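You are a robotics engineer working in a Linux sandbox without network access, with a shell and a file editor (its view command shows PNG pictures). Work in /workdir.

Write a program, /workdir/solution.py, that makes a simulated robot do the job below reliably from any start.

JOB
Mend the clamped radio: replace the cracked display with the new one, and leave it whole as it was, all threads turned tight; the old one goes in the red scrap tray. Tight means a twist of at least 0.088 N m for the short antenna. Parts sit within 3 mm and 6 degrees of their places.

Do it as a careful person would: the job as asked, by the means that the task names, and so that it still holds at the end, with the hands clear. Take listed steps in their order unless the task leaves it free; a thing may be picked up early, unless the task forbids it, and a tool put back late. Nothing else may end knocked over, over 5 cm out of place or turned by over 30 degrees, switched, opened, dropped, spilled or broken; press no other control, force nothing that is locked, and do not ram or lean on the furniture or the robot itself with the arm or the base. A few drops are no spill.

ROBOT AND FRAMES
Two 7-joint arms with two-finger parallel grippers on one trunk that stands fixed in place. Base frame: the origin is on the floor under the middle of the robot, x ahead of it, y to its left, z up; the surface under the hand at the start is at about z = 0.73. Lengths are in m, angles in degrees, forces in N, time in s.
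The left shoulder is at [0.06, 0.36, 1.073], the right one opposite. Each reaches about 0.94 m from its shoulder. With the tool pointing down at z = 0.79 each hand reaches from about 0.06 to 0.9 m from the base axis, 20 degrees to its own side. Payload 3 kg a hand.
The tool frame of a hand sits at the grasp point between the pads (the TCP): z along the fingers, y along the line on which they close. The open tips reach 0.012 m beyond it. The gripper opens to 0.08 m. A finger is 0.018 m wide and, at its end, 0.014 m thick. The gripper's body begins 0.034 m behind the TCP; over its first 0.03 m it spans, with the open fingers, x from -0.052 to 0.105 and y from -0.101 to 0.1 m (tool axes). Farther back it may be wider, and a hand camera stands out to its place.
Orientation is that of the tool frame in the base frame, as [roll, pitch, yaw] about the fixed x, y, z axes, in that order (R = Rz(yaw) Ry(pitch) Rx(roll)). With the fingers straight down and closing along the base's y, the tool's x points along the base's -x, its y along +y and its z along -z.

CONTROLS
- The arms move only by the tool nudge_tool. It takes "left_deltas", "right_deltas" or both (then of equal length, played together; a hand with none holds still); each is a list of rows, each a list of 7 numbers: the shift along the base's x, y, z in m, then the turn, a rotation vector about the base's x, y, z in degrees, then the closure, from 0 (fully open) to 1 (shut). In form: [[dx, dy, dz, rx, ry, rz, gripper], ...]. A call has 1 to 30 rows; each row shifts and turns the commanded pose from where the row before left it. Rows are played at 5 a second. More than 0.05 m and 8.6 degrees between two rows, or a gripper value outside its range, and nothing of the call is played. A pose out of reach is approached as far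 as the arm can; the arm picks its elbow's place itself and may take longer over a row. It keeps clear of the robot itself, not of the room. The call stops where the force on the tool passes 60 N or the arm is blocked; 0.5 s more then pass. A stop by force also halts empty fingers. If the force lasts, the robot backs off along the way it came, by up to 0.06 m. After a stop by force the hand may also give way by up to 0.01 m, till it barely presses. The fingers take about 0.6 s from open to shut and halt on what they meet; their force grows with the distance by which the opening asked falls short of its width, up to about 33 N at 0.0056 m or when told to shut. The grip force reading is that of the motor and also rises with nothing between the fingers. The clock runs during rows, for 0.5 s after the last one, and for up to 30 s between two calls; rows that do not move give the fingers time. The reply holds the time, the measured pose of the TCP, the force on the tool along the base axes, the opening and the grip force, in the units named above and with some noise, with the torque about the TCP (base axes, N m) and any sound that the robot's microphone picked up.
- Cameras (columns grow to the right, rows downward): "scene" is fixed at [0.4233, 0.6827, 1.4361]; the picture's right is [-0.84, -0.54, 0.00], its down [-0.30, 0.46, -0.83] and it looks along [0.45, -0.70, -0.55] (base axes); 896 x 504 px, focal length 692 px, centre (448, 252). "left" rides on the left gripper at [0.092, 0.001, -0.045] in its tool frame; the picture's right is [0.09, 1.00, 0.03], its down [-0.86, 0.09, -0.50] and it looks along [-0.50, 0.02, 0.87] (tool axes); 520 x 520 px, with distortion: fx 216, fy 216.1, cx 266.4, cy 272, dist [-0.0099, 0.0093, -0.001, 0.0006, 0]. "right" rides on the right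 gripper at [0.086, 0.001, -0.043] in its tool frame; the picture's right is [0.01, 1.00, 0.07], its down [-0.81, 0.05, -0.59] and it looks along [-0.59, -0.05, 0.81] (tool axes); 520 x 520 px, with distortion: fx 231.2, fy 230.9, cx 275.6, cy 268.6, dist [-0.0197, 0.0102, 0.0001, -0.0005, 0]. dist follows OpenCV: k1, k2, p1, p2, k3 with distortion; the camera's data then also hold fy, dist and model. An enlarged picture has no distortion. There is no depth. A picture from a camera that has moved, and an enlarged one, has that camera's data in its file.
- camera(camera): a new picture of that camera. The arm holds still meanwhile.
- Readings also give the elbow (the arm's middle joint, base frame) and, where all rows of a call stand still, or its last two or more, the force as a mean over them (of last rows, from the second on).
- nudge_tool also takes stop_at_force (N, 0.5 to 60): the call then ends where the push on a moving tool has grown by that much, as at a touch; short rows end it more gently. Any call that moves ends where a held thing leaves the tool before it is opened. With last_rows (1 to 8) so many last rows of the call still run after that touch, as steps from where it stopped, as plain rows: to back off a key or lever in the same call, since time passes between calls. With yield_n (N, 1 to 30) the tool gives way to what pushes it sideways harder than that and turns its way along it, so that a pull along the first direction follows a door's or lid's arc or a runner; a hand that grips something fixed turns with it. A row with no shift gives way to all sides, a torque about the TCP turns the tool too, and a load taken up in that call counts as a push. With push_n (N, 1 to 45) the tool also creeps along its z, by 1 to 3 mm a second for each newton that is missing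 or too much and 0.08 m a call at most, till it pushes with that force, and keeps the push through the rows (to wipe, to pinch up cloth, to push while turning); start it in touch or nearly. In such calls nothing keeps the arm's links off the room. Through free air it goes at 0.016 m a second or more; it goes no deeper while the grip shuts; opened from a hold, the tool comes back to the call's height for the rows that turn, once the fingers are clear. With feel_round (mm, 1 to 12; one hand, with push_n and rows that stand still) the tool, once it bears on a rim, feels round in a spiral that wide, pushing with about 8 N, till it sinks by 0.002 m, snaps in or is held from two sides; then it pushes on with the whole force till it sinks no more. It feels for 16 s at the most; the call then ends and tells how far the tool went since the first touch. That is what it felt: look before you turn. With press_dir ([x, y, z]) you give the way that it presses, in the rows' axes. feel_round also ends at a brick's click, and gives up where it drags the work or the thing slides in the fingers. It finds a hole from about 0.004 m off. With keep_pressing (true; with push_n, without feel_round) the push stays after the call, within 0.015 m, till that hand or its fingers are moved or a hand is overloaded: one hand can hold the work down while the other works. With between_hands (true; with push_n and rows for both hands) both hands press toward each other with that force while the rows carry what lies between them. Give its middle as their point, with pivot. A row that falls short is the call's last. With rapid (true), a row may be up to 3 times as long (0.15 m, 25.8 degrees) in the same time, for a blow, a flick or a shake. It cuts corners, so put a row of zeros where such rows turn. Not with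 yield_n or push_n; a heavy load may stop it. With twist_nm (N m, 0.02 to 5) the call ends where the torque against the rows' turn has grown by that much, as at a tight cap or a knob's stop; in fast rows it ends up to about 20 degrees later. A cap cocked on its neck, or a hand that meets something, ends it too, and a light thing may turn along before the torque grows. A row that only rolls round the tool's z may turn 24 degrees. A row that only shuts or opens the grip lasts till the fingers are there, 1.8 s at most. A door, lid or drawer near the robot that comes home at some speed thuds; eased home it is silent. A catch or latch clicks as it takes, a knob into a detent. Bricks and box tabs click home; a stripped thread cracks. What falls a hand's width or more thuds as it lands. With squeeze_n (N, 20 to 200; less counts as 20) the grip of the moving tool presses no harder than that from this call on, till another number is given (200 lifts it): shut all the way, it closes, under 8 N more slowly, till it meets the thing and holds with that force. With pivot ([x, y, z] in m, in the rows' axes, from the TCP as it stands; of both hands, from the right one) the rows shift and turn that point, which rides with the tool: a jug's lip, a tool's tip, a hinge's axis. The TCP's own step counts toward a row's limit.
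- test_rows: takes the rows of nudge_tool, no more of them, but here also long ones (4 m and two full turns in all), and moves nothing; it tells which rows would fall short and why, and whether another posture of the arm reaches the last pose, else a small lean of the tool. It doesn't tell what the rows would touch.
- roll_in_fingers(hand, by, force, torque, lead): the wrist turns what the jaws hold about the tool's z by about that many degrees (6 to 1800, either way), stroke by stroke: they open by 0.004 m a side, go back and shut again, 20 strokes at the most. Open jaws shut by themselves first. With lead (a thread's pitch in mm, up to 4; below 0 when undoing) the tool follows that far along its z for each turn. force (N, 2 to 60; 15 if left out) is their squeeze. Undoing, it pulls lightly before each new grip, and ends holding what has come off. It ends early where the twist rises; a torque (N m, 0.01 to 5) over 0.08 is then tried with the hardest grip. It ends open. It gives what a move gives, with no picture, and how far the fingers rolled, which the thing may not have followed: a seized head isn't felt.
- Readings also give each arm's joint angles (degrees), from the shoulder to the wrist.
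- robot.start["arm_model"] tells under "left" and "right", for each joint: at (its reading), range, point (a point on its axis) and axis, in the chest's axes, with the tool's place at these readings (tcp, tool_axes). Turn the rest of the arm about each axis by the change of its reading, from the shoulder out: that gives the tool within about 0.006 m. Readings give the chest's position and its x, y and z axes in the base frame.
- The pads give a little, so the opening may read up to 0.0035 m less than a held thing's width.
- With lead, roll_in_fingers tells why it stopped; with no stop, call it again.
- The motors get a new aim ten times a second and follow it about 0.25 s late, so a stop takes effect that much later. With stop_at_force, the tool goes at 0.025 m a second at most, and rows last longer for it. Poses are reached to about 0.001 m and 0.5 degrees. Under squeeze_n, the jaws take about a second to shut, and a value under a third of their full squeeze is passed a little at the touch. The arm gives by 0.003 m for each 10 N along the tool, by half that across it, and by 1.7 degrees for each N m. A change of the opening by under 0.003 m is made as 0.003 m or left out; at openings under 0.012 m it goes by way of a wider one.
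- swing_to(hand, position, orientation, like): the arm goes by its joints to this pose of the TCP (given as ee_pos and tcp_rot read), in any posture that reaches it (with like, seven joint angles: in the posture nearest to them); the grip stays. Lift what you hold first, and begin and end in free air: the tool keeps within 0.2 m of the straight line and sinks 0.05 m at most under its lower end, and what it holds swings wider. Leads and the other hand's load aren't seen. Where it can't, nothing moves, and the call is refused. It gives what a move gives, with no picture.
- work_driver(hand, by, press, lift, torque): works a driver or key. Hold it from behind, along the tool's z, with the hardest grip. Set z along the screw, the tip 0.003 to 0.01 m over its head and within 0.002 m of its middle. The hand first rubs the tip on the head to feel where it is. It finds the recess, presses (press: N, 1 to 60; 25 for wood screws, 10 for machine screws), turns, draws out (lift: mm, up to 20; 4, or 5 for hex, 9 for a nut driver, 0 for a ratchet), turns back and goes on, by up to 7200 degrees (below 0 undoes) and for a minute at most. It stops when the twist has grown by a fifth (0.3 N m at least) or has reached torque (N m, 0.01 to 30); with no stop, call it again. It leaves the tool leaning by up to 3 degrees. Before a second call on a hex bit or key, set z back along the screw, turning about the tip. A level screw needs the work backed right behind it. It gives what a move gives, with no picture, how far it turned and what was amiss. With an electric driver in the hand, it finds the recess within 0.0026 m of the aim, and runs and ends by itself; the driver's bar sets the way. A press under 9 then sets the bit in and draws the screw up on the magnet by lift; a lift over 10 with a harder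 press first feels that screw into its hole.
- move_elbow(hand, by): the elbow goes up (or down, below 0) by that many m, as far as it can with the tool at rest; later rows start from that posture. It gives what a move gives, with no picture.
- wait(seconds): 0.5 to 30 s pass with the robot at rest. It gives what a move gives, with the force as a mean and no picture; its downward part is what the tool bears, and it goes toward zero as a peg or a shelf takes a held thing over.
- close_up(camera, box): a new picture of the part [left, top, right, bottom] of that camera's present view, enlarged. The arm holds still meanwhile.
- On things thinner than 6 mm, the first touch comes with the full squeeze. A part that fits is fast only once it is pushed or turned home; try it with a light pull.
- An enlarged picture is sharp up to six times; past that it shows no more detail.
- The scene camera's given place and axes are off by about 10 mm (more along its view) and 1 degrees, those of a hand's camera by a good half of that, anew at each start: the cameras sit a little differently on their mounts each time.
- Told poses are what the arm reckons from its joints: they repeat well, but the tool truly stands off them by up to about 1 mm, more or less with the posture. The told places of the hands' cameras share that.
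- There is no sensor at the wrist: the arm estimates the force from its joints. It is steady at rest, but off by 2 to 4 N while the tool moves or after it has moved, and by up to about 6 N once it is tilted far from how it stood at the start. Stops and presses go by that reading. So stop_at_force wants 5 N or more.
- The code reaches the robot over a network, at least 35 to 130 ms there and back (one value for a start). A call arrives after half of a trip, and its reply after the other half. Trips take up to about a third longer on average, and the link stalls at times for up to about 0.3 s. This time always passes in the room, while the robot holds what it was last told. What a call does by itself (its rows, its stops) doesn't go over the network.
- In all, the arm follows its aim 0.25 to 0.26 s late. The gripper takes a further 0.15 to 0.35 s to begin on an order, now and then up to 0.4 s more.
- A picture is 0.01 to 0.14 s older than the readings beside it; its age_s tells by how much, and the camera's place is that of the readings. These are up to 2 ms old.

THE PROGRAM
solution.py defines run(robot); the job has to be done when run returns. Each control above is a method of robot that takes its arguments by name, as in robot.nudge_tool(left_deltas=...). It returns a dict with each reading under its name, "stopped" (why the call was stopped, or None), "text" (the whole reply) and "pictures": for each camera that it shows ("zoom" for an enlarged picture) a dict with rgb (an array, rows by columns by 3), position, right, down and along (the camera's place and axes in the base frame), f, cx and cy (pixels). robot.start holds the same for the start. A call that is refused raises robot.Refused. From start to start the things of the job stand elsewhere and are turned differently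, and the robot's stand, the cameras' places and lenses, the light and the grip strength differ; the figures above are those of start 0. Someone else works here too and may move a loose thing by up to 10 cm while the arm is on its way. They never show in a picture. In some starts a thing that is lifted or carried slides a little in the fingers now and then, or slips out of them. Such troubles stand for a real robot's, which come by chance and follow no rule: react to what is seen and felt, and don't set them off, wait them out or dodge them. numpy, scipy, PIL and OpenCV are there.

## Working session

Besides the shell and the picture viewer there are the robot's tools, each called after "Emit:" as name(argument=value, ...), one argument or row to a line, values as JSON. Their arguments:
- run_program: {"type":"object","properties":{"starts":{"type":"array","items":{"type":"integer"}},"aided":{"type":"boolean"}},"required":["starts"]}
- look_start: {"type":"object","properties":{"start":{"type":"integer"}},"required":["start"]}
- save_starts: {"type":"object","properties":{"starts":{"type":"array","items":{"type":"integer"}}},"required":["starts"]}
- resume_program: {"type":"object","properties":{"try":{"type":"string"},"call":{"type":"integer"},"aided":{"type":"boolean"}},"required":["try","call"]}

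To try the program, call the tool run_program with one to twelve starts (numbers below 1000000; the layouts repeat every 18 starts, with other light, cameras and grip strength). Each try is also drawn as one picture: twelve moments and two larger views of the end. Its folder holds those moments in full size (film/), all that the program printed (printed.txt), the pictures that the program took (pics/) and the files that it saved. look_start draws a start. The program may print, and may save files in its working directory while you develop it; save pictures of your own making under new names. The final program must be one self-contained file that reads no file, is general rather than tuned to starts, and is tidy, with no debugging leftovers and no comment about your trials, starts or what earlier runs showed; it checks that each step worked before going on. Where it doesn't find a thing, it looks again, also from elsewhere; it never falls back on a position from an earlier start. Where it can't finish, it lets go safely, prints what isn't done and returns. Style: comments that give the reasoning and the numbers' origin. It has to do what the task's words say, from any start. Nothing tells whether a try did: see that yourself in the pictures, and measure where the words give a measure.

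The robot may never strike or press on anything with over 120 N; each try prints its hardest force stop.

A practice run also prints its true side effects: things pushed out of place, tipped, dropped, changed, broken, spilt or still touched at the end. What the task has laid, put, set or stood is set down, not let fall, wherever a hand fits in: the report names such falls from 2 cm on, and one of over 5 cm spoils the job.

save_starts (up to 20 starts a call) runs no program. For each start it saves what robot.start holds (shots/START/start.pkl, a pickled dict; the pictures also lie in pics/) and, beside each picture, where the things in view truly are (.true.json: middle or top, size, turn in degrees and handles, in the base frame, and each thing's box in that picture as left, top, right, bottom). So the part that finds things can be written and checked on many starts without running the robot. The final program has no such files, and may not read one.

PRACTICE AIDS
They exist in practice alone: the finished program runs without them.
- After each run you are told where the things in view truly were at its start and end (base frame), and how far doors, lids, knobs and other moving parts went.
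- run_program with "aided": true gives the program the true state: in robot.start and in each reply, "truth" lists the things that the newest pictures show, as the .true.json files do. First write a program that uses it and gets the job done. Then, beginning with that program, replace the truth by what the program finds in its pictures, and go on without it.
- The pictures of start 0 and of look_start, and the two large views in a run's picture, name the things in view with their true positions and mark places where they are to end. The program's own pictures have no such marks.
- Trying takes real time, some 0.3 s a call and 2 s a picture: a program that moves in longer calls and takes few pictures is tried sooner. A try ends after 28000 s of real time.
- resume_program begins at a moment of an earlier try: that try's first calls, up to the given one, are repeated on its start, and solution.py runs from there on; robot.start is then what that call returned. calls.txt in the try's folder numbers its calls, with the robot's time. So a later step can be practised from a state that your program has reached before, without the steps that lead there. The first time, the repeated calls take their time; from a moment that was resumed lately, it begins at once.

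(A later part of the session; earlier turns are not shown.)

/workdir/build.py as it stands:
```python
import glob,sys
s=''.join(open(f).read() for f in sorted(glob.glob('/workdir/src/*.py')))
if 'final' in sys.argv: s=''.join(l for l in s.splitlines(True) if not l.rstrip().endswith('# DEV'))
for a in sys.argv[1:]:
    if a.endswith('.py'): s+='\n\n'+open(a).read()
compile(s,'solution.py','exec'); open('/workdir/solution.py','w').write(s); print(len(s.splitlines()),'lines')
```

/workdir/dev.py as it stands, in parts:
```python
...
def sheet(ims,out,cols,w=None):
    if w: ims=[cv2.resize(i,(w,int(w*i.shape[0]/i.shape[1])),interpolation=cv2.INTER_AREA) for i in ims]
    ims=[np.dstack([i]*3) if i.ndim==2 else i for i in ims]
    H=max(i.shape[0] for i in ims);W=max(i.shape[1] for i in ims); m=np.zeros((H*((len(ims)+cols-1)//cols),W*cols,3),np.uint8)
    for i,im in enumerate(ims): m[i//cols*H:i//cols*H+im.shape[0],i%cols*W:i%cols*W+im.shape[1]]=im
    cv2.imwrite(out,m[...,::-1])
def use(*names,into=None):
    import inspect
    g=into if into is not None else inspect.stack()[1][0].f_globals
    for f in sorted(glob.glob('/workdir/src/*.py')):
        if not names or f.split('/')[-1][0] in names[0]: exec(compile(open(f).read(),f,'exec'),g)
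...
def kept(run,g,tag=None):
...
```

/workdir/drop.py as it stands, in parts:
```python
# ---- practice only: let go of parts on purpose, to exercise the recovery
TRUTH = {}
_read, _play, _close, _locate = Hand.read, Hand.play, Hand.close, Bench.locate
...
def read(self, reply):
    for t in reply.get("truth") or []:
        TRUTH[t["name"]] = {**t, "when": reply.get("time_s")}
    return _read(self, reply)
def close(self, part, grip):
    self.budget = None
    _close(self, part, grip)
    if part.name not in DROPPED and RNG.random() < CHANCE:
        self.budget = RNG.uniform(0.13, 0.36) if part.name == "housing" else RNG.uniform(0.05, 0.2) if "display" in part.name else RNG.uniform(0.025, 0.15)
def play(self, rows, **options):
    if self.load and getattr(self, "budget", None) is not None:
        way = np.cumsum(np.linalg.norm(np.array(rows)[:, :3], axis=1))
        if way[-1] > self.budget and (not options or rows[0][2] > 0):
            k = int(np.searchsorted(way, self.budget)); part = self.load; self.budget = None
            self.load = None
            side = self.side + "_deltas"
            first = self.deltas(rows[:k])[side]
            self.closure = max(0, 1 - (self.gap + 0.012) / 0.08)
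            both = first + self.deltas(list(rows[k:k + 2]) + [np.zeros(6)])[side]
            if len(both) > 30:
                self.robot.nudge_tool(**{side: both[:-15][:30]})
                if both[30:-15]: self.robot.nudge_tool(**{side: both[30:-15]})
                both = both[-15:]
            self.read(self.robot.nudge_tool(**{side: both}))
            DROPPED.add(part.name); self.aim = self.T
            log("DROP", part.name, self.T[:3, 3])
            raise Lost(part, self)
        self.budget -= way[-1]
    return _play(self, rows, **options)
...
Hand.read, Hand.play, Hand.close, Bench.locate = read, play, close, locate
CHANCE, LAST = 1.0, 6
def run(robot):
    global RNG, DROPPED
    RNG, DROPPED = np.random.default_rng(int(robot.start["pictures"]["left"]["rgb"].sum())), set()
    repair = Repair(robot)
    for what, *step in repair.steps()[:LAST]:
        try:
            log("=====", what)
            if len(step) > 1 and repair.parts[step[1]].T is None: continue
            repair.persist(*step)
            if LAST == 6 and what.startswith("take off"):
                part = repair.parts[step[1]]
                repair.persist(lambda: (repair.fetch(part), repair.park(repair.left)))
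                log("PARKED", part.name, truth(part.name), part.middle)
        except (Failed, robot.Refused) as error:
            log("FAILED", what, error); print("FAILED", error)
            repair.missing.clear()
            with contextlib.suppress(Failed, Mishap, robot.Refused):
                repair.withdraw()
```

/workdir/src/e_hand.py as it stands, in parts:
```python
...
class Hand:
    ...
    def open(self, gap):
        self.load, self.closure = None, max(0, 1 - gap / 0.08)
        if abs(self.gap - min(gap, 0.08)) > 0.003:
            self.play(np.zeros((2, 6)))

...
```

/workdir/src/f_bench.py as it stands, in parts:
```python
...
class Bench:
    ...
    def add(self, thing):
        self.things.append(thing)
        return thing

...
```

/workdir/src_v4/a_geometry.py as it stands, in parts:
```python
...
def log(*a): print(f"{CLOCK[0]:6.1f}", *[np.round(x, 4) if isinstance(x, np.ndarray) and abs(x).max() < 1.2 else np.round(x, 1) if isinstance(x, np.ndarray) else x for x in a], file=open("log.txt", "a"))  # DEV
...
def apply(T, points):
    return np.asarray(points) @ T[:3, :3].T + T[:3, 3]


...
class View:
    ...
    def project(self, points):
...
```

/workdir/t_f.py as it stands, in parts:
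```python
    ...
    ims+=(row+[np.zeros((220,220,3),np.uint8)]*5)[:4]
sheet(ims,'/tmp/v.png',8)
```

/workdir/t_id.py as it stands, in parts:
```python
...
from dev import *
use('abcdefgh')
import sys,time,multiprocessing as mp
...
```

Emit:
run_program(
  starts=[68,69],
)

```text
start 68: the program ran to its end; ended at 608 s after 276 calls; force stops 0; side effects: none; picture: runs/030_start68/film.png
truly, at the start (base frame, m): new display middle [0.518, 0.131, 0.745], turned 100.0 degrees; radio housing middle [0.683, 0.19, 0.816], turned -81.0 degrees; channel knob middle [0.689, 0.189, 0.884], turned -81.0 degrees; volume knob middle [0.692, 0.17, 0.882], turned -81.0 degrees; short antenna middle [0.686, 0.21, 0.915], turned -81.0 degrees; cracked display middle [0.675, 0.188, 0.845], turned -81.0 degrees; red scrap tray top [0.593, -0.013, 0.73], turned -64.0 degrees; swab tube middle [0.604, 0.489, 0.76], turned -65.0 degrees; tube cap middle [0.436, 0.543, 0.736], turned 133.0 degrees; scrap tray middle [0.593, -0.013, 0.737], turned -64.0 degrees; brush cap middle [0.566, 0.581, 0.745], turned 137.0 degrees; dusting brush middle [0.596, 0.651, 0.765], turned -45.0 degrees; antenna holder middle [0.733, 0.44, 0.737], turned -91.0 degrees; bottle cap middle [0.436, 0.628, 0.738], turned 101.0 degrees; display holder middle [0.763, 0.031, 0.733], turned 43.0 degrees; cleaner bottle middle [0.674, 0.639, 0.769], turned -102.0 degrees
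truly, at the end (base frame, m): new display middle [0.675, 0.188, 0.845], turned -81.0 degrees; radio housing middle [0.683, 0.189, 0.816], turned -81.0 degrees; channel knob middle [0.689, 0.189, 0.884], turned -81.0 degrees; volume knob middle [0.692, 0.17, 0.882], turned -79.0 degrees; short antenna middle [0.686, 0.21, 0.915], turned 71.0 degrees; cracked display middle [0.594, -0.013, 0.749], turned -105.0 degrees; red scrap tray top [0.594, -0.014, 0.73], turned -64.0 degrees; brush cap middle [0.566, 0.581, 0.745], turned 137.0 degrees; dusting brush middle [0.596, 0.651, 0.765], turned -45.0 degrees; swab tube middle [0.604, 0.489, 0.76], turned -65.0 degrees; cleaner bottle middle [0.674, 0.639, 0.769], turned -102.0 degrees
The radio is mended.

start 69: the program ran to its end; ended at 584 s after 281 calls; force stops 0; side effects: none; picture: runs/030_start69/film.png
truly, at the start (base frame, m): new display middle [0.695, 0.033, 0.749], turned 153.0 degrees; radio housing middle [0.648, -0.088, 0.822], turned -103.0 degrees; channel knob middle [0.654, -0.091, 0.891], turned -103.0 degrees; volume knob middle [0.65, -0.109, 0.889], turned -103.0 degrees; short antenna middle [0.659, -0.07, 0.923], turned -103.0 degrees; cracked display middle [0.642, -0.087, 0.851], turned -103.0 degrees; red scrap tray top [0.556, -0.252, 0.734], turned 92.0 degrees; scrap tray middle [0.556, -0.252, 0.741], turned 92.0 degrees; brush cap middle [0.673, 0.227, 0.748], turned 118.0 degrees; dusting brush middle [0.716, 0.308, 0.767], turned -136.0 degrees; tube cap middle [0.594, 0.299, 0.739], turned 102.0 degrees; air blower middle [0.816, 0.195, 0.778], turned -114.0 degrees; swab tube middle [0.785, 0.262, 0.762], turned -106.0 degrees; display holder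 middle [0.741, -0.33, 0.738], turned -37.0 degrees; antenna holder middle [0.789, 0.13, 0.742], turned -88.0 degrees; bottle cap middle [0.576, 0.369, 0.741], turned 41.0 degrees
truly, at the end (base frame, m): new display middle [0.642, -0.086, 0.851], turned -103.0 degrees; radio housing middle [0.648, -0.088, 0.822], turned -103.0 degrees; channel knob middle [0.654, -0.091, 0.891], turned -103.0 degrees; volume knob middle [0.65, -0.109, 0.889], turned -103.0 degrees; short antenna middle [0.659, -0.07, 0.923], turned -166.0 degrees; cracked display middle [0.556, -0.253, 0.753], turned -135.0 degrees; red scrap tray top [0.556, -0.252, 0.734], turned 92.0 degrees; battery pocket middle [0.431, -0.673, 0.747], turned -55.0 degrees; battery pocket middle [0.577, -0.645, 0.747], turned -118.0 degrees; bottle cap middle [0.576, 0.369, 0.741], turned 41.0 degrees
The radio is mended.
```

```bash
cd /workdir && python - <<'EOF'
s=open('drop.py').read()
a=s.index('    if part.name not in DROPPED'); b=s.index('def play(')
s=s[:a]+'''    first = part.name not in TAKEN; TAKEN.add(part.name)
    if part.name not in DROPPED and ("display" in part.name or not first or RNG.random() < 0.5):
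        self.budget = RNG.uniform(0.03, 0.45) if part.name == "housing" else RNG.uniform(0.02, 0.36) if "display" in part.name else RNG.uniform(0.02, 0.33)
'''+s[b:]
s=s.replace('CHANCE, LAST = 1.0, 6','TAKEN, LAST = set(), None').replace('''            if len(step) > 1 and repair.parts[step[1]].T is None: continue
''','''            if len(step) > 1 and step[1] in GONE: continue
''').replace('''            repair.missing.clear()
''','''            GONE.update(t.name for t in repair.missing); repair.missing.clear()
''').replace('TRUTH = {}','TRUTH, GONE = {}, set()')
open('drop.py','w').write(s)
EOF
python build.py drop.py; cat summ.py; df -h /workdir | tail -1
```

```text
1921 lines
import glob,sys,re,numpy as np
for run in sorted(glob.glob(f'runs/{sys.argv[1]}_*'),key=lambda r:int(r.split('start')[1])):
    if len(sys.argv)>2 and run.split('start')[1] not in sys.argv[2:]: continue
    L=open(run+'/log.txt').read()
    m=re.findall(r'radio [\d.]+ \[([^\]]*)\] (-?[\d.]+) \[',L)[0]; p=np.array(m[0].split(),float); a=np.radians(float(m[1]))
    p[2]=float(re.findall(r'level ([\d.]+)',L)[0])
    rel=lambda q: ','.join(str(int(round(v*1000))) for v in np.array([[np.cos(a),np.sin(a),0],[-np.sin(a),np.cos(a),0],[0,0,1]])@(np.array(q,float)-p))
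    out='== '+run.split('start')[1]; sup=''
    for l in L.split('\n'):
        w=l.split()
        if len(w)<2: continue
        t=int(float(w[0])) if re.match(r'[\d.]+$',w[0]) else 0
        if t<90: continue
        if w[1]=='DROP': out+=f"\n {t} {w[2][:3]} @{rel(l.split('[')[1].strip(']').split())}:"
        elif 'left the tool' in l: out+=f"\n {t} SLIP @{rel(l.split('[')[1].strip(']').split())}:"
        elif w[1]=='locate': sup+=l.split('[')[0].split()[-1].lstrip('0')
        elif w[1]=='seat': out+=' seat'+l.split('[')[0].split()[-1].lstrip('0')
        elif w[1]=='TRUTH':
            m=re.search(r'\(\[([^\]]*)\], (\w+)',l); c=np.array(m[1].split(','),float) if m else p; f=l.split('found')[1].strip(' []')
            e='NONE' if f=='None' else f"e{np.linalg.norm(np.array(f.split(),float)-c)*1000:.0f}"
            out+=f" [{t} {w[2][:3]} {rel(c)} t{m and m[2]} {sup} {e}]"; sup=''
        elif w[1]=='FAILED': out+=' FAIL'
        elif w[1]=='PARKED': out+=' ok'+(re.search(r'\], (\w+)',l) or [0,'?'])[1]
        elif w[1]=='RECOVER' and 'not where' not in l: out+=' <'+' '.join(w[-3:])+'>'
    print(out)
/dev/vda        252G  6.5G   75G   8% /
```

Emit:
run_program(
  starts=[0,1,2,3,4,5,8,9,10,11,12,16],
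  aided=true,
)

```text
start 0: the program ran to its end; ended at 904 s after 569 calls; force stops 0; side effects: mend cracked was dropped, not set down; picture: runs/031_start0/film.png
truly, at the start (base frame, m): new display middle [0.9, -0.13, 0.75], turned 23.0 degrees; radio housing middle [0.699, 0.078, 0.825], turned -87.0 degrees; channel knob middle [0.706, 0.076, 0.897], turned -87.0 degrees; volume knob middle [0.707, 0.057, 0.896], turned -87.0 degrees; short antenna middle [0.705, 0.099, 0.93], turned -87.0 degrees; cracked display middle [0.692, 0.077, 0.856], turned -87.0 degrees; red scrap tray top [0.671, -0.069, 0.734], turned -139.0 degrees; brush cap middle [0.578, 0.395, 0.749], turned 93.0 degrees; scrap tray middle [0.671, -0.069, 0.741], turned -139.0 degrees; display holder middle [0.78, -0.185, 0.738], turned 35.0 degrees; tube cap middle [0.563, 0.467, 0.74], turned 137.0 degrees; battery pocket middle [0.602, -0.517, 0.755], turned -122.0 degrees
truly, at the end (base frame, m): new display middle [0.691, 0.078, 0.856], turned -87.0 degrees; radio housing middle [0.699, 0.078, 0.825], turned -87.0 degrees; channel knob middle [0.706, 0.076, 0.897], turned -96.0 degrees; volume knob middle [0.707, 0.057, 0.896], turned -87.0 degrees; short antenna middle [0.705, 0.099, 0.93], turned -110.0 degrees; cracked display middle [0.692, -0.067, 0.739], turned -38.0 degrees; red scrap tray top [0.671, -0.069, 0.734], turned -139.0 degrees; bottle cap middle [0.516, 0.537, 0.742], turned 121.0 degrees; dusting brush middle [0.63, 0.532, 0.77], turned -142.0 degrees; battery pocket middle [0.602, -0.517, 0.755], turned -122.0 degrees; tube cap middle [0.563, 0.467, 0.74], turned 137.0 degrees; brush cap middle [0.578, 0.395, 0.749], turned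 93.0 degrees; cleaning caddy middle [0.63, 0.669, 0.743], turned -93.0 degrees

start 1: the program ran to its end; ended at 1178 s after 731 calls; force stops 0; side effects: mend cracked was dropped, not set down; picture: runs/031_start1/film.png
truly, at the start (base frame, m): new display middle [0.761, 0.014, 0.743], turned 4.0 degrees; radio housing middle [0.71, 0.104, 0.818], turned -82.0 degrees; channel knob middle [0.717, 0.103, 0.889], turned -82.0 degrees; volume knob middle [0.72, 0.084, 0.888], turned -82.0 degrees; short antenna middle [0.714, 0.125, 0.922], turned -82.0 degrees; cracked display middle [0.703, 0.103, 0.848], turned -82.0 degrees; red scrap tray top [0.536, 0.047, 0.726], turned -78.0 degrees; scrap tray middle [0.536, 0.047, 0.734], turned -78.0 degrees
truly, at the end (base frame, m): new display middle [0.703, 0.102, 0.848], turned -82.0 degrees; radio housing middle [0.71, 0.104, 0.817], turned -82.0 degrees; channel knob middle [0.717, 0.103, 0.889], turned -86.0 degrees; volume knob middle [0.905, 0.124, 0.731], turned 118.0 degrees; short antenna middle [0.714, 0.125, 0.922], turned -158.0 degrees; cracked display middle [0.52, 0.056, 0.732], turned -98.0 degrees; red scrap tray top [0.536, 0.047, 0.726], turned -78.0 degrees; bottle cap middle [0.53, 0.5, 0.736], turned 128.0 degrees; brush cap middle [0.51, 0.437, 0.743], turned 134.0 degrees; dusting brush middle [0.636, 0.458, 0.765], turned -129.0 degrees; cleaning caddy middle [0.588, 0.642, 0.736], turned -88.0 degrees; tube cap middle [0.509, 0.363, 0.733], turned 145.0 degrees
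FAILED no hand can take the volume knob as it lies

start 2: the program ran to its end; ended at 1050 s after 659 calls; force stops 0; side effects: mend cracked was dropped, not set down; picture: runs/031_start2/film.png
truly, at the start (base frame, m): new display middle [0.654, 0.005, 0.733], turned -175.0 degrees; radio housing middle [0.627, 0.117, 0.802], turned -90.0 degrees; channel knob middle [0.634, 0.115, 0.867], turned -90.0 degrees; volume knob middle [0.634, 0.097, 0.865], turned -90.0 degrees; short antenna middle [0.634, 0.137, 0.897], turned -90.0 degrees; cracked display middle [0.62, 0.117, 0.829], turned -90.0 degrees; red scrap tray top [0.529, -0.051, 0.719], turned 100.0 degrees; scrap tray middle [0.529, -0.051, 0.726], turned 100.0 degrees; display holder middle [0.735, -0.104, 0.722], turned 48.0 degrees; brush cap middle [0.556, 0.435, 0.736], turned 85.0 degrees
truly, at the end (base frame, m): new display middle [0.62, 0.117, 0.829], turned -89.0 degrees; radio housing middle [0.628, 0.118, 0.802], turned -90.0 degrees; channel knob middle [0.634, 0.115, 0.867], turned -180.0 degrees; volume knob middle [0.634, 0.097, 0.865], turned -68.0 degrees; short antenna middle [0.634, 0.137, 0.897], turned -148.0 degrees; cracked display middle [0.519, -0.061, 0.724], turned 20.0 degrees; red scrap tray top [0.529, -0.051, 0.719], turned 100.0 degrees; battery pocket middle [0.566, -0.53, 0.762], turned -125.0 degrees; bottle cap middle [0.441, 0.516, 0.728], turned 142.0 degrees; dusting brush middle [0.613, 0.524, 0.757], turned -50.0 degrees; battery pocket middle [0.634, -0.529, 0.762], turned -118.0 degrees; tube cap middle [0.511, 0.463, 0.725], turned 73.0 degrees; brush cap middle [0.556, 0.435, 0.736], turned 85.0 degrees; cleaning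 caddy middle [0.558, 0.662, 0.729], turned -90.0 degrees; swab tube middle [0.644, 0.419, 0.751], turned -77.0 degrees

start 3: the program ran to its end; ended at 1861 s after 1273 calls; force stops 0; side effects: mend cracked on the floor; mend cracked was dropped, not set down; picture: runs/031_start3/film.png
truly, at the start (base frame, m): new display middle [0.681, 0.127, 0.746], turned 142.0 degrees; radio housing middle [0.618, 0.053, 0.82], turned -92.0 degrees; channel knob middle [0.625, 0.05, 0.891], turned -92.0 degrees; volume knob middle [0.624, 0.032, 0.89], turned -92.0 degrees; short antenna middle [0.626, 0.073, 0.924], turned -92.0 degrees; cracked display middle [0.611, 0.053, 0.851], turned -92.0 degrees; red scrap tray top [0.503, -0.098, 0.729], turned 93.0 degrees; brush cap middle [0.573, 0.377, 0.744], turned 66.0 degrees; swab tube middle [0.629, 0.46, 0.758], turned -44.0 degrees; dusting brush middle [0.573, 0.497, 0.763], turned -110.0 degrees
truly, at the end (base frame, m): new display middle [0.611, 0.053, 0.851], turned -91.0 degrees; radio housing middle [0.619, 0.052, 0.82], turned -92.0 degrees; channel knob middle [0.625, 0.05, 0.891], turned 111.0 degrees; volume knob middle [0.624, 0.032, 0.89], turned 32.0 degrees; short antenna middle [0.626, 0.073, 0.924], turned -153.0 degrees; cracked display middle [0.246, -0.147, 0.001], turned -68.0 degrees; red scrap tray top [0.506, -0.098, 0.729], turned 92.0 degrees; battery pocket middle [0.518, -0.588, 0.748], turned -101.0 degrees; dusting brush middle [0.573, 0.497, 0.763], turned -110.0 degrees; bottle cap middle [0.517, 0.477, 0.737], turned 71.0 degrees; cleaning caddy middle [0.56, 0.647, 0.738], turned -72.0 degrees; battery pocket middle [0.621, -0.58, 0.748], turned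 -89.0 degrees; tube cap middle [0.536, 0.424, 0.735], turned 65.0 degrees; swab tube middle [0.629, 0.46, 0.758], turned -44.0 degrees; brush cap middle [0.573, 0.377, 0.744], turned 66.0 degrees
FAILED the cracked display was not found

start 4: the program ran to its end; ended at 939 s after 553 calls; force stops 0; side effects: mend cracked was dropped, not set down; picture: runs/031_start4/film.png
truly, at the start (base frame, m): new display middle [0.506, -0.213, 0.749], turned 76.0 degrees; radio housing middle [0.558, 0.008, 0.827], turned -92.0 degrees; channel knob middle [0.565, 0.006, 0.901], turned -92.0 degrees; volume knob middle [0.564, -0.013, 0.9], turned -92.0 degrees; short antenna middle [0.566, 0.028, 0.935], turned -92.0 degrees; cracked display middle [0.551, 0.008, 0.859], turned -92.0 degrees; red scrap tray top [0.652, -0.075, 0.731], turned 82.0 degrees; swab tube middle [0.594, 0.315, 0.76], turned -78.0 degrees; display holder middle [0.707, -0.217, 0.736], turned 43.0 degrees; tube cap middle [0.425, 0.361, 0.737], turned 115.0 degrees; air blower middle [0.663, 0.361, 0.777], turned -145.0 degrees; brush cap middle [0.497, 0.416, 0.746], turned 85.0 degrees
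truly, at the end (base frame, m): new display middle [0.552, 0.008, 0.859], turned -92.0 degrees; radio housing middle [0.558, 0.009, 0.827], turned -92.0 degrees; channel knob middle [0.565, 0.006, 0.901], turned -174.0 degrees; volume knob middle [0.564, -0.013, 0.9], turned -166.0 degrees; short antenna middle [0.566, 0.028, 0.936], turned -170.0 degrees; cracked display middle [0.645, -0.054, 0.753], turned 117.0 degrees; red scrap tray top [0.652, -0.075, 0.732], turned 82.0 degrees; battery pocket middle [0.454, -0.641, 0.759], turned -56.0 degrees; dusting brush middle [0.587, 0.49, 0.765], turned -91.0 degrees; battery pocket middle [0.553, -0.66, 0.759], turned -130.0 degrees; bottle cap middle [0.449, 0.439, 0.74], turned 130.0 degrees; brush cap middle [0.497, 0.416, 0.746], turned 85.0 degrees; cleaning caddy middle [0.512, 0.649, 0.74], turned -86.0 degrees; cleaner bottle middle [0.619, 0.434, 0.769], turned -75.0 degrees; tube cap middle [0.425, 0.361, 0.737], turned 115.0 degrees

start 5: the program ran to its end; ended at 1157 s after 688 calls; force stops 0; side effects: mend cracked was dropped, not set down; picture: runs/031_start5/film.png
truly, at the start (base frame, m): new display middle [0.728, -0.049, 0.742], turned -177.0 degrees; radio housing middle [0.712, 0.068, 0.811], turned -105.0 degrees; channel knob middle [0.718, 0.064, 0.877], turned -105.0 degrees; volume knob middle [0.713, 0.045, 0.876], turned -105.0 degrees; short antenna middle [0.724, 0.086, 0.907], turned -105.0 degrees; cracked display middle [0.705, 0.07, 0.839], turned -105.0 degrees; red scrap tray top [0.812, -0.031, 0.728], turned -81.0 degrees
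truly, at the end (base frame, m): new display middle [0.705, 0.07, 0.839], turned -105.0 degrees; radio housing middle [0.712, 0.068, 0.811], turned -105.0 degrees; channel knob middle [0.718, 0.064, 0.877], turned 176.0 degrees; volume knob middle [0.713, 0.045, 0.876], turned -143.0 degrees; short antenna middle [0.724, 0.086, 0.907], turned -159.0 degrees; cracked display middle [0.825, -0.039, 0.733], turned -118.0 degrees; red scrap tray top [0.812, -0.031, 0.728], turned -81.0 degrees; battery pocket middle [0.489, -0.547, 0.756], turned -105.0 degrees; battery pocket middle [0.569, -0.568, 0.756], turned -117.0 degrees; tube cap middle [0.634, 0.5, 0.734], turned 93.0 degrees

start 8: the program ran to its end; ended at 1253 s after 771 calls; force stops 0; side effects: mend display on the floor; picture: runs/031_start8/film.png
truly, at the start (base frame, m): new display middle [0.824, -0.046, 0.71], turned -46.0 degrees; radio housing middle [0.603, 0.111, 0.78], turned -86.0 degrees; channel knob middle [0.61, 0.109, 0.846], turned -86.0 degrees; volume knob middle [0.612, 0.091, 0.844], turned -86.0 degrees; short antenna middle [0.609, 0.131, 0.876], turned -86.0 degrees; cracked display middle [0.596, 0.11, 0.808], turned -86.0 degrees; red scrap tray top [0.507, -0.059, 0.696], turned -117.0 degrees; scrap tray middle [0.507, -0.059, 0.703], turned -117.0 degrees; swab tube middle [0.545, 0.444, 0.725], turned -86.0 degrees; battery pocket middle [0.609, -0.425, 0.75], turned -120.0 degrees; brush cap middle [0.483, 0.47, 0.711], turned 144.0 degrees; tube cap middle [0.37, 0.44, 0.701], turned 75.0 degrees; dusting brush middle [0.589, 0.502, 0.73], turned -74.0 degrees
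truly, at the end (base frame, m): new display middle [0.662, -0.265, 0.003], turned -87.0 degrees; radio housing middle [0.604, 0.111, 0.78], turned -86.0 degrees; channel knob middle [0.61, 0.109, 0.846], turned -25.0 degrees; volume knob middle [0.612, 0.091, 0.844], turned -64.0 degrees; short antenna middle [0.609, 0.131, 0.876], turned 27.0 degrees; cracked display middle [0.506, -0.052, 0.716], turned -123.0 degrees; red scrap tray top [0.507, -0.059, 0.696], turned -117.0 degrees; brush cap middle [0.483, 0.47, 0.711], turned 144.0 degrees; dusting brush middle [0.589, 0.502, 0.73], turned -74.0 degrees; bottle cap middle [0.386, 0.503, 0.704], turned 117.0 degrees; swab tube middle [0.545, 0.444, 0.725], turned -86.0 degrees; battery pocket middle [0.609, -0.425, 0.75], turned -120.0 degrees; cleaning caddy middle [0.473, 0.639, 0.704], turned -83.0 degrees; tube cap middle [0.37, 0.44, 0.701], turned 75.0 degrees; cleaner bottle middle [0.658, 0.563, 0.734], turned -132.0 degrees
FAILED the new display was not found

start 9: the program ran to its end; ended at 1199 s after 694 calls; force stops 0; side effects: none; picture: runs/031_start9/film.png
truly, at the start (base frame, m): new display middle [0.744, -0.114, 0.755], turned 58.0 degrees; radio housing middle [0.691, 0.044, 0.823], turned -80.0 degrees; channel knob middle [0.698, 0.043, 0.889], turned -80.0 degrees; volume knob middle [0.702, 0.025, 0.888], turned -80.0 degrees; short antenna middle [0.694, 0.065, 0.919], turned -80.0 degrees; cracked display middle [0.684, 0.042, 0.851], turned -80.0 degrees; red scrap tray top [0.817, 0.011, 0.741], turned -119.0 degrees; swab tube middle [0.662, 0.372, 0.774], turned -131.0 degrees; brush cap middle [0.501, 0.407, 0.758], turned 46.0 degrees;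 tube cap middle [0.408, 0.392, 0.747], turned 101.0 degrees; dusting brush middle [0.534, 0.475, 0.779], turned -114.0 degrees; air blower middle [0.756, 0.353, 0.792], turned -76.0 degrees; bottle cap middle [0.413, 0.465, 0.75], turned 61.0 degrees
truly, at the end (base frame, m): new display middle [0.684, 0.042, 0.851], turned -80.0 degrees; radio housing middle [0.692, 0.043, 0.823], turned -80.0 degrees; channel knob middle [0.698, 0.043, 0.889], turned -10.0 degrees; volume knob middle [0.702, 0.025, 0.888], turned -85.0 degrees; short antenna middle [0.694, 0.065, 0.919], turned 34.0 degrees; cracked display middle [0.809, -0.012, 0.759], turned -105.0 degrees; red scrap tray top [0.819, 0.012, 0.741], turned -119.0 degrees; dusting brush middle [0.534, 0.475, 0.779], turned -114.0 degrees; bottle cap middle [0.413, 0.465, 0.75], turned 61.0 degrees; cleaning caddy middle [0.493, 0.633, 0.75], turned -81.0 degrees; brush cap middle [0.501, 0.407, 0.758], turned 46.0 degrees; tube cap middle [0.408, 0.392, 0.747], turned 101.0 degrees; cleaner bottle middle [0.668, 0.501, 0.784], turned -89.0 degrees; swab tube middle [0.662, 0.372, 0.774], turned -131.0 degrees

start 10: the program ran to its end; ended at 1813 s after 1513 calls; force stops 0; side effects: none; picture: runs/031_start10/film.png
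truly, at the start (base frame, m): new display middle [0.69, 0.045, 0.712], turned 107.0 degrees; radio housing middle [0.614, 0.153, 0.782], turned -79.0 degrees; channel knob middle [0.62, 0.152, 0.848], turned -79.0 degrees; volume knob middle [0.624, 0.134, 0.847], turned -79.0 degrees; short antenna middle [0.616, 0.174, 0.879], turned -79.0 degrees; cracked display middle [0.606, 0.151, 0.81], turned -79.0 degrees; red scrap tray top [0.62, -0.059, 0.697], turned -76.0 degrees; swab tube middle [0.521, 0.463, 0.728], turned -107.0 degrees; air blower middle [0.624, 0.497, 0.746], turned -65.0 degrees; brush cap middle [0.444, 0.478, 0.713], turned 99.0 degrees; dusting brush middle [0.532, 0.592, 0.734], turned -69.0 degrees; antenna holder middle [0.744, 0.443, 0.704], turned 110.0 degrees; scrap tray middle [0.62, -0.059, 0.704], turned -76.0 degrees; cleaner bottle middle [0.604, 0.625, 0.738], turned -124.0 degrees; tube cap middle [0.346, 0.509, 0.703], turned 155.0 degrees; bottle cap middle [0.422, 0.59, 0.706], turned 48.0 degrees
truly, at the end (base frame, m): new display middle [0.607, 0.152, 0.81], turned -79.0 degrees; radio housing middle [0.614, 0.152, 0.782], turned -78.0 degrees; channel knob middle [0.579, 0.215, 0.702], turned 172.0 degrees; volume knob middle [0.624, 0.134, 0.847], turned -104.0 degrees; short antenna middle [0.616, 0.174, 0.879], turned -56.0 degrees; cracked display middle [0.622, -0.06, 0.716], turned -120.0 degrees; red scrap tray top [0.62, -0.059, 0.697], turned -76.0 degrees; dusting brush middle [0.532, 0.592, 0.734], turned -69.0 degrees; brush cap middle [0.444, 0.478, 0.713], turned 99.0 degrees; swab tube middle [0.521, 0.463, 0.728], turned -107.0 degrees; bottle cap middle [0.422, 0.59, 0.706], turned 48.0 degrees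; cleaner bottle middle [0.604, 0.625, 0.738], turned -124.0 degrees; air blower middle [0.624, 0.497, 0.746], turned -65.0 degrees; tube cap middle [0.346, 0.509, 0.703], turned 155.0 degrees; battery pocket middle [0.695, -0.453, 0.761], turned -71.0 degrees
FAILED the channel knob is not where it should be, also after trying again

start 11: the program ran to its end; ended at 1672 s after 1143 calls; force stops 0; side effects: mend cracked was dropped, not set down; picture: runs/031_start11/film.png
truly, at the start (base frame, m): new display middle [0.573, -0.166, 0.71], turned -69.0 degrees; radio housing middle [0.581, 0.017, 0.787], turned -84.0 degrees; channel knob middle [0.588, 0.015, 0.86], turned -84.0 degrees; volume knob middle [0.59, -0.003, 0.859], turned -84.0 degrees; short antenna middle [0.586, 0.037, 0.894], turned -84.0 degrees; cracked display middle [0.574, 0.016, 0.818], turned -84.0 degrees; red scrap tray top [0.698, -0.069, 0.693], turned -176.0 degrees; swab tube middle [0.54, 0.326, 0.724], turned -111.0 degrees; air blower middle [0.608, 0.435, 0.742], turned -36.0 degrees; display holder middle [0.728, -0.196, 0.697], turned 12.0 degrees; dusting brush middle [0.499, 0.433, 0.729], turned -34.0 degrees
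truly, at the end (base frame, m): new display middle [0.613, -0.264, 0.71], turned 97.0 degrees; radio housing middle [0.58, 0.016, 0.787], turned -84.0 degrees; channel knob middle [0.7, 0.306, 0.696], turned 81.0 degrees; volume knob middle [0.59, -0.003, 0.859], turned 119.0 degrees; short antenna middle [0.586, 0.037, 0.894], turned -14.0 degrees; cracked display middle [0.689, -0.06, 0.714], turned -138.0 degrees; red scrap tray top [0.698, -0.069, 0.693], turned -176.0 degrees; battery pocket middle [0.558, -0.621, 0.749], turned -85.0 degrees; dusting brush middle [0.499, 0.433, 0.729], turned -34.0 degrees; battery pocket middle [0.653, -0.547, 0.749], turned -84.0 degrees; bottle cap middle [0.376, 0.491, 0.702], turned 66.0 degrees; brush cap middle [0.428, 0.424, 0.709], turned 73.0 degrees; cleaning caddy middle [0.446, 0.645, 0.702], turned -84.0 degrees; air blower middle [0.608, 0.435, 0.742], turned -36.0 degrees; cleaner bottle middle [0.654, 0.482, 0.734], turned -32.0 degrees
FAILED the new display is not where it should be, also after trying again
FAILED the channel knob was not found

start 12: the program ran to its end; ended at 1042 s after 619 calls; force stops 0; side effects: mend cracked was dropped, not set down; picture: runs/031_start12/film.png
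truly, at the start (base frame, m): new display middle [0.615, 0.037, 0.705], turned 120.0 degrees; radio housing middle [0.751, 0.077, 0.776], turned -79.0 degrees; channel knob middle [0.759, 0.077, 0.844], turned -79.0 degrees; volume knob middle [0.762, 0.057, 0.842], turned -79.0 degrees; short antenna middle [0.754, 0.099, 0.875], turned -79.0 degrees; cracked display middle [0.744, 0.076, 0.805], turned -79.0 degrees; red scrap tray top [0.679, -0.081, 0.69], turned 81.0 degrees; scrap tray middle [0.679, -0.081, 0.697], turned 81.0 degrees; swab tube middle [0.688, 0.38, 0.721], turned -43.0 degrees; tube cap middle [0.54, 0.354, 0.696], turned 91.0 degrees; brush cap middle [0.643, 0.458, 0.706], turned 47.0 degrees; bottle cap middle [0.521, 0.447, 0.698], turned 88.0 degrees; dusting brush middle [0.696, 0.488, 0.727], turned -64.0 degrees
truly, at the end (base frame, m): new display middle [0.744, 0.076, 0.805], turned -79.0 degrees; radio housing middle [0.751, 0.077, 0.776], turned -79.0 degrees; channel knob middle [0.759, 0.077, 0.844], turned -67.0 degrees; volume knob middle [0.762, 0.057, 0.842], turned 78.0 degrees; short antenna middle [0.754, 0.099, 0.875], turned 41.0 degrees; cracked display middle [0.687, -0.059, 0.709], turned -140.0 degrees; red scrap tray top [0.679, -0.081, 0.69], turned 81.0 degrees; bottle cap middle [0.521, 0.447, 0.698], turned 88.0 degrees; cleaning caddy middle [0.561, 0.629, 0.699], turned -82.0 degrees

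start 16: the program ran to its end; ended at 1888 s after 1263 calls; force stops 0; side effects: gang pocket1 was pushed out of place; picture: runs/031_start16/film.png
truly, at the start (base frame, m): new display middle [0.746, -0.036, 0.726], turned -175.0 degrees; radio housing middle [0.633, 0.082, 0.802], turned -82.0 degrees; channel knob middle [0.64, 0.081, 0.874], turned -82.0 degrees; volume knob middle [0.643, 0.063, 0.873], turned -82.0 degrees; short antenna middle [0.637, 0.103, 0.907], turned -82.0 degrees; cracked display middle [0.626, 0.081, 0.833], turned -82.0 degrees; red scrap tray top [0.611, -0.077, 0.71], turned -143.0 degrees; swab tube middle [0.61, 0.424, 0.741], turned -122.0 degrees; brush cap middle [0.536, 0.436, 0.726], turned 137.0 degrees; scrap tray middle [0.611, -0.077, 0.717], turned -143.0 degrees; display holder middle [0.804, -0.11, 0.714], turned 43.0 degrees
truly, at the end (base frame, m): new display middle [0.626, 0.081, 0.833], turned -82.0 degrees; radio housing middle [0.633, 0.083, 0.802], turned -82.0 degrees; channel knob middle [0.64, 0.081, 0.874], turned -71.0 degrees; volume knob middle [0.643, 0.063, 0.873], turned 77.0 degrees; short antenna middle [0.637, 0.103, 0.907], turned 86.0 degrees; cracked display middle [0.657, -0.432, 0.752], turned 151.0 degrees; red scrap tray top [0.635, -0.436, 0.746], turned 40.0 degrees; dusting brush middle [0.579, 0.553, 0.746], turned -141.0 degrees; bottle cap middle [0.447, 0.554, 0.718], turned 107.0 degrees; battery pocket middle [0.674, -0.557, 0.759], turned -172.0 degrees; scrap tray middle [0.635, -0.436, 0.754], turned 40.0 degrees; tube cap middle [0.403, 0.477, 0.716], turned 148.0 degrees; brush cap middle [0.536, 0.436, 0.726], turned 137.0 degrees; cleaner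 bottle middle [0.65, 0.569, 0.75], turned -106.0 degrees; swab tube middle [0.61, 0.424, 0.741], turned -122.0 degrees; cleaning caddy middle [0.481, 0.713, 0.719], turned -85.0 degrees
FAILED the cracked display was not found
```

```bash
cd /workdir && python summ.py 031
```

```text
== 0
 201 ant @-61,155,203: [230 ant -63,156,43 t0 .86 e1]
 251 vol @57,143,118: [282 vol 56,142,8 t0 .78 e0]
 302 cha @103,141,177: [335 cha 103,141,10 t0 .74 e1]
 362 hou @-102,78,146: [405 hou -97,65,61 t0 .78 e1]
 446 cra @-37,-146,114: [488 cra -14,-144,9 t90 .61 e1]
 532 new @160,-204,56: [578 new 158,-206,20 t0 .66 e1]
== 1
 222 ant @-69,164,102: [253 ant -68,164,43 t0 .84 e0]
 368 cra @-181,-29,112: [414 cra -195,-20,9 t90 .67 e2]
 492 new @-73,-109,228: [536 new -73,-118,20 t0 .61 e1]
 605 hou @-77,90,300: [656 hou -108,257,19 t90 .72 e1]
 799 cha @-63,75,204: [832 cha -63,77,9 t0 .72 e0]
 916 vol @15,9,213: seat.1 [958 vol 196,-8,8 t87 .74 e1] FAIL [994 ant -15,194,7 t91 .65 e1]
== 2
 205 ant @-52,154,91: [237 ant -51,154,40 t0 .82 e1]
 259 vol @25,45,197: seat.11 [302 vol 101,118,9 t87 .81 e1]
 383 cra @-78,-121,210: [424 cra -110,-178,9 t90 .75 e1]
 468 new @-147,-47,53: [511 new -144,-49,18 t0 .65 e1]
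 597 hou @-39,32,277: seat.24 [651 hou -175,49,19 t90 .75 e1]
 754 cha @30,97,194: [786 cha 29,94,9 t0 .68 e1] <another way round>
== 3
 209 ant @-55,152,227: [240 ant -55,152,43 t0 .83 e1]
 290 cha @67,140,50: [322 cha -31,111,10 t0 .81 e1]
 351 hou @-81,177,303: [397 hou -131,315,19 t90 .69 e1]
 439 cra @-84,-113,224: [633 cra -368,-209,-725 t90 .35.36.26 NONE] FAIL
 686 new @60,76,123: [728 new 71,74,20 t0 .71 e1]
 793 SLIP @-113,75,224: [837 new -100,153,5 t90 .64 e1] [912 new -100,153,5 t90 .7 e2] <another way round> <another way round> [1170 hou -130,317,19 t90 .72 e1] [1311 cha -31,111,10 t0 .64 e1] [1360 cha -31,111,10 t0 .66 e1] [1409 cha -31,111,10 t0 .66 e1]
 1472 vol @34,134,178: [1505 vol 99,139,8 t180 .78 e2] [1655 ant -8,122,7 t91 .81 e1]
== 4
 204 ant @-65,153,103: [234 ant -66,152,45 t0 .8 e0]
 255 vol @44,106,222: [284 vol 39,92,9 t0 .69 e1]
 340 hou @-110,70,151: [384 hou -194,114,19 t90 .71 e1]
 425 cra @101,-79,173: [469 cra 89,-59,25 t0 .77 e1]
 506 new @-31,-156,131: [549 new -23,-172,21 t0 .73 e1]
 690 cha @57,155,143: [723 cha 57,154,10 t0 .71 e1]
== 5 [90 new 45,-108,17 t0 .62 e3]
 224 ant @-75,171,94: [258 ant -73,171,39 t0 .85 e2]
 306 cha @18,140,117: [340 cha 15,138,8 t0 .83 e1]
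 399 cra @95,-61,141: [444 cra 136,-74,8 t90 .53 e2]
 506 new @-118,-69,69: [552 new -122,-71,17 t0 .64 e2]
 615 hou @-119,96,247: [669 hou -119,98,55 t0 .84 e1] [818 vol 145,169,7 t0 .71 e1]
 848 vol @107,203,35: [883 vol 93,97,8 t90 .76 e2]
== 8
 217 ant @-52,131,244: [252 ant -54,64,7 t92 .69 e7]
 275 vol @59,153,49: [307 vol 51,132,8 t87 .81 e1]
 327 cha @72,101,190: [359 cha 68,96,9 t0 .73 e1]
 415 cra @-11,0,205: seat.48
 489 new @-6,-66,183: [674 new 31,-380,-689 t90 .22.27.23 NONE] FAIL [771 hou -110,177,56 t0 .82 e0]
 822 hou @0,0,132: seat.69
== 9
 220 ant @-71,161,94: [251 ant -64,151,39 t0 .83 e1]
 272 vol @7,-19,190: seat.6
 328 cha @110,109,49: [360 cha 110,110,9 t0 .84 e1]
 416 cra @-10,1,200: seat.38 [467 cra -76,-187,5 t90 .64 e0] <another way round> [568 scr 119,-55,11 t0 .63 e2] [680 cra 106,-76,22 t0 .68 e1]
 721 new @-45,-113,143: [771 new -29,-122,18 t0 .7 e1]
 940 hou @0,-1,131: seat.67
== 10
 219 ant @-26,78,246: [253 ant -45,116,8 t92 .84 e1]
 302 cha @-2,171,47: [333 cha 0,152,9 t0 .79 e1]
 388 cra @-11,0,200: seat.51
 451 new @57,-120,213: [493 new 55,-121,19 t0 .61 e1]
 589 hou @-1,0,133: seat.69
 662 SLIP @6,14,194: seat.05 [794 cha -22,68,9 t180 .31.29.47 e27] [940 cha -22,68,9 t180 .37.43.49 e22] [1008 cha -21,68,9 t180 .6 e1] [1155 cha -21,68,9 t180 .43.34.48 e25] [1221 cha -21,68,9 t180 .63 e1] [1367 cha -21,68,9 t180 .44.43.44 e26] [1464 cha -21,68,9 t180 .62 e1] FAIL [1532 vol 104,63,8 t0 .71 e1]
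 1556 vol @63,138,72: [1589 vol 62,139,8 t0 .73 e1] [1660 ant -102,77,41 t0 .75 e2]
== 11
 207 ant @-63,144,137: [239 ant -65,146,45 t0 .85 e2]
 355 cra @95,-84,235: [399 cra 99,-87,25 t0 .78 e1]
 436 new @-21,-82,237: [478 new 2,-282,21 t90 .68 e1] [561 new 2,-282,21 t90 .68 e1] [644 new 2,-282,21 t90 .69 e1] [724 new 2,-282,21 t90 .7 e1] [804 new 2,-282,21 t90 .69 e1] [879 new 2,-282,21 t90 .68 e1] [955 new 2,-282,21 t90 .68 e1] FAIL
 1012 hou @-108,66,242: [1058 hou -213,-57,20 t90 .77 e2]
 1170 cha @85,172,213: [1289 cha 148,276,7 t90 .27.23.37 NONE] FAIL
 1352 vol @54,150,214: [1384 vol 92,291,9 t87 .81 e0]
 1446 SLIP @63,154,34: [1480 vol 80,57,9 t87 .79 e1]
== 12
 214 ant @-60,145,96: [246 ant -118,141,7 t92 .69 e7]
 322 hou @0,1,240: seat.67
 388 cra @-95,-124,213: [432 cra -90,-121,23 t0 .76 e1]
 478 new @-110,66,70: [524 new -106,62,19 t0 .62 e1]
 626 cha @-6,144,99: [661 cha -4,146,9 t0 .71 e1]
 718 vol @54,130,170: [750 vol 88,89,9 t87 .82 e1]
== 16
 210 ant @-5,45,273: seat.08 [289 ant 5,51,48 t22 .49.52 e9]
 340 cha @7,-2,207: seat.85
 436 cra @-36,-120,227: [552 cra 5,-261,4 t90 .5.48 e3] [795 cra -284,-603,395 t110 .27.23.34 NONE] FAIL [878 new 96,-132,19 t0 .66 e1]
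 912 new @3,-18,227: seat.32 [962 new -124,-83,4 t90 .55 e1]
 1125 hou @-83,97,199: [1167 hou -56,105,60 t0 .81 e2]
 1375 vol @49,117,214: [1408 vol 169,218,8 t87 .73 e2] [1556 ant 104,99,6 t91 .72 e3]
```

```bash
cd /workdir && cat > win.sh <<'EOF'
#!/bin/bash
awk -v a=$2 -v b=$3 '$1+0>=a && $1+0<=b' runs/${1/_/_start}/log.txt | grep -v "untwist\|ways\|roll guess\|route\|candidate [a-z ]* 0.[0-3]\|TRUTH" | sed 's/  */ /g' | cut -c1-${4:-130}
EOF
chmod +x win.sh; ./win.sh 031_16 550 690; echo; ./win.sh 031_10 1005 1040; echo; ./win.sh 031_11 478 530; echo; ./win.sh 031_3 1265 1335
```

```text
 552.5 candidate cracked display 0.47 0.0 5 [ 0.6736 -0.1784 0.7121] [-0.2995 -0.9541 0. ] -107
 552.5 candidate cracked display 0.46 0.0 5 [ 0.6731 -0.1769 0.7121] [-0.3168 -0.9485 0. ] -108
 552.5 candidate cracked display 0.48 0.0 5 [ 0.6736 -0.1782 0.7121] [-0.2955 -0.9553 0. ] -107
 552.5 candidate cracked display 0.46 0.0 5 [ 0.6721 -0.1758 0.7143] [-0.3116 -0.9501 0.0154] -108
 552.5 locate cracked display 0.48 [ 0.6796 -0.1587 0.7121]
 586.0 plan cracked display 139 11.9
 586.0 pick cracked display right [ 0.6736 -0.1782 0.7223] [ 0. -0. 73.]
 593.6 mount right [1.1 1.6 5.9] 0.94
 599.1 still cracked display 0.72 [-0.7795 -0.4017 0. ] 0.5
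 606.7 close cracked display 0.0416 0.0419 1
 607.9 plan cracked display 11 10.1
 607.9 placing cracked display right [ 0.6124 -0.0769 0.7254] [ 0. -0. 75.]
 611.6 hold cracked display 0.89 [-0.8 -0. 1.4] [ 0. -0.2 -0.2]
 611.6 still scrap tray 0.81 [-5.4 4.7 0. ] 0.2
 616.7 set down cracked display -0.1
 618.9 still cracked display 0.08 [ 3.2 -1.1 0. ] 10.2
 618.9 RECOVER the cracked display is not where it should be
 660.9 locate cracked display 0.27 [ 0.7466 -0.0463 0.7476]

1008.6 candidate channel knob 0.41 0.0 5 [0.5637 0.2361 0.6999] [-0.5168 0.8561 0. ] -239
1008.6 candidate channel knob 0.6 0.0 5 [0.5798 0.2149 0.702 ] [ 0. -0. -1.] -130
1008.6 locate channel knob 0.6 [0.5798 0.2149 0.7111]
1014.6 plan channel knob 17 24.5
1014.6 pick channel knob right [0.5798 0.2149 0.7079] [-13. -48. 165.]
1021.0 mount right [ 5.4 -5. 12. ] 0.95
1030.9 still channel knob 0.81 [-0.9956 0.6674 0. ] 0.0
1038.2 RECOVER the channel knob is not where it should be

 478.2 candidate new display 0.68 0.0 5 [ 0.6128 -0.2646 0.7104] [ 0.1262 -0.992 0. ] 7
 478.2 locate new display 0.68 [ 0.6102 -0.244 0.7104]
 499.3 plan new display 48 11.3
 499.3 pick new display right [ 0.6149 -0.2811 0.7104] [ 0. -0. 7.]
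 505.8 mount right [-4.5 3. 1.7] 0.97
 510.9 still new display 0.87 [-0.3549 0.5762 0. ] 0.5
 516.8 RECOVER the new display is not where it should be

1270.6 still channel knob 0.66 [-0.9722 0.4337 0. ] 0.0
1277.8 RECOVER the channel knob is not where it should be
1311.0 candidate channel knob 0.45 0.0 5 [0.5848 0.1926 0.7329] [ 0.7747 -0.6324 -0. ] -39
1311.0 candidate channel knob 0.4 0.0 5 [0.6334 0.1518 0.7329] [-0.7672 0.6414 0. ] -220
1311.0 candidate channel knob 0.64 0.0 5 [0.5918 0.1649 0.7356] [0. 0. 1.] 34
1311.0 candidate channel knob 0.65 0.0 5 [0.5916 0.1649 0.7356] [0. 0. 1.] 29
1311.0 locate channel knob 0.64 [0.5918 0.1649 0.7259]
1311.0 pick channel knob left [0.5918 0.1649 0.7399] [ -0. -0. -26.]
1320.1 still channel knob 0.95 [-1.1291 -0.4697 0. ] 0.0
1327.7 RECOVER the channel knob is not where it should be
```

```bash
cd /workdir && cat > t_p.py <<'EOF'
"""survey views round a point (radio frame, mm) at a time: run t x y ..."""
from dev import *
use('abcdefgh')
import sys
ims=[]; A=sys.argv[1:]
for run,t0,x,y in zip(*[A[k::4] for k in range(4)]):
    K=[(t,c,v) for t,c,v in kept('runs/'+run.replace('_','_start'),globals(),'survey') if c<float(t0)+1]
    R=next(kept('runs/'+run.replace('_','_start'),globals(),'bench'))[2]['radio']; p=apply(R,[float(x)/1000,float(y)/1000,0.01])
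    for v in K[-1][2]:
        u=v.project(p); ims.append(cv2.resize(cv2.getRectSubPix(v.rgb,(130,130),tuple(map(float,np.clip(u,0,519)))),(300,300),interpolation=cv2.INTER_CUBIC))
sheet(ims,'/tmp/v.png',5)
EOF
python t_p.py 031_16 550 5 -240 031_10 1005 -21 68 031_11 478 2 -282 031_3 1311 -31 111 031_1 958 196 -8; grep -n "61[0-9]\.\|62[0-5]\." runs/031_start16/calls.txt | head -12 | cut -c1-150
```

```text
378:378 610.6 s nudge_tool
379:379 611.6 s nudge_tool
380:380 611.8 s close_up
381:381 612.0 s close_up
382:382 615.5 s nudge_tool
383:383 616.7 s nudge_tool
384:384 617.9 s nudge_tool
385:385 618.9 s nudge_tool
386:386 619.0 s close_up
387:387 623.5 s nudge_tool
388:388 624.8 s swing_to
1101:1101 1610.0 s nudge_tool
```

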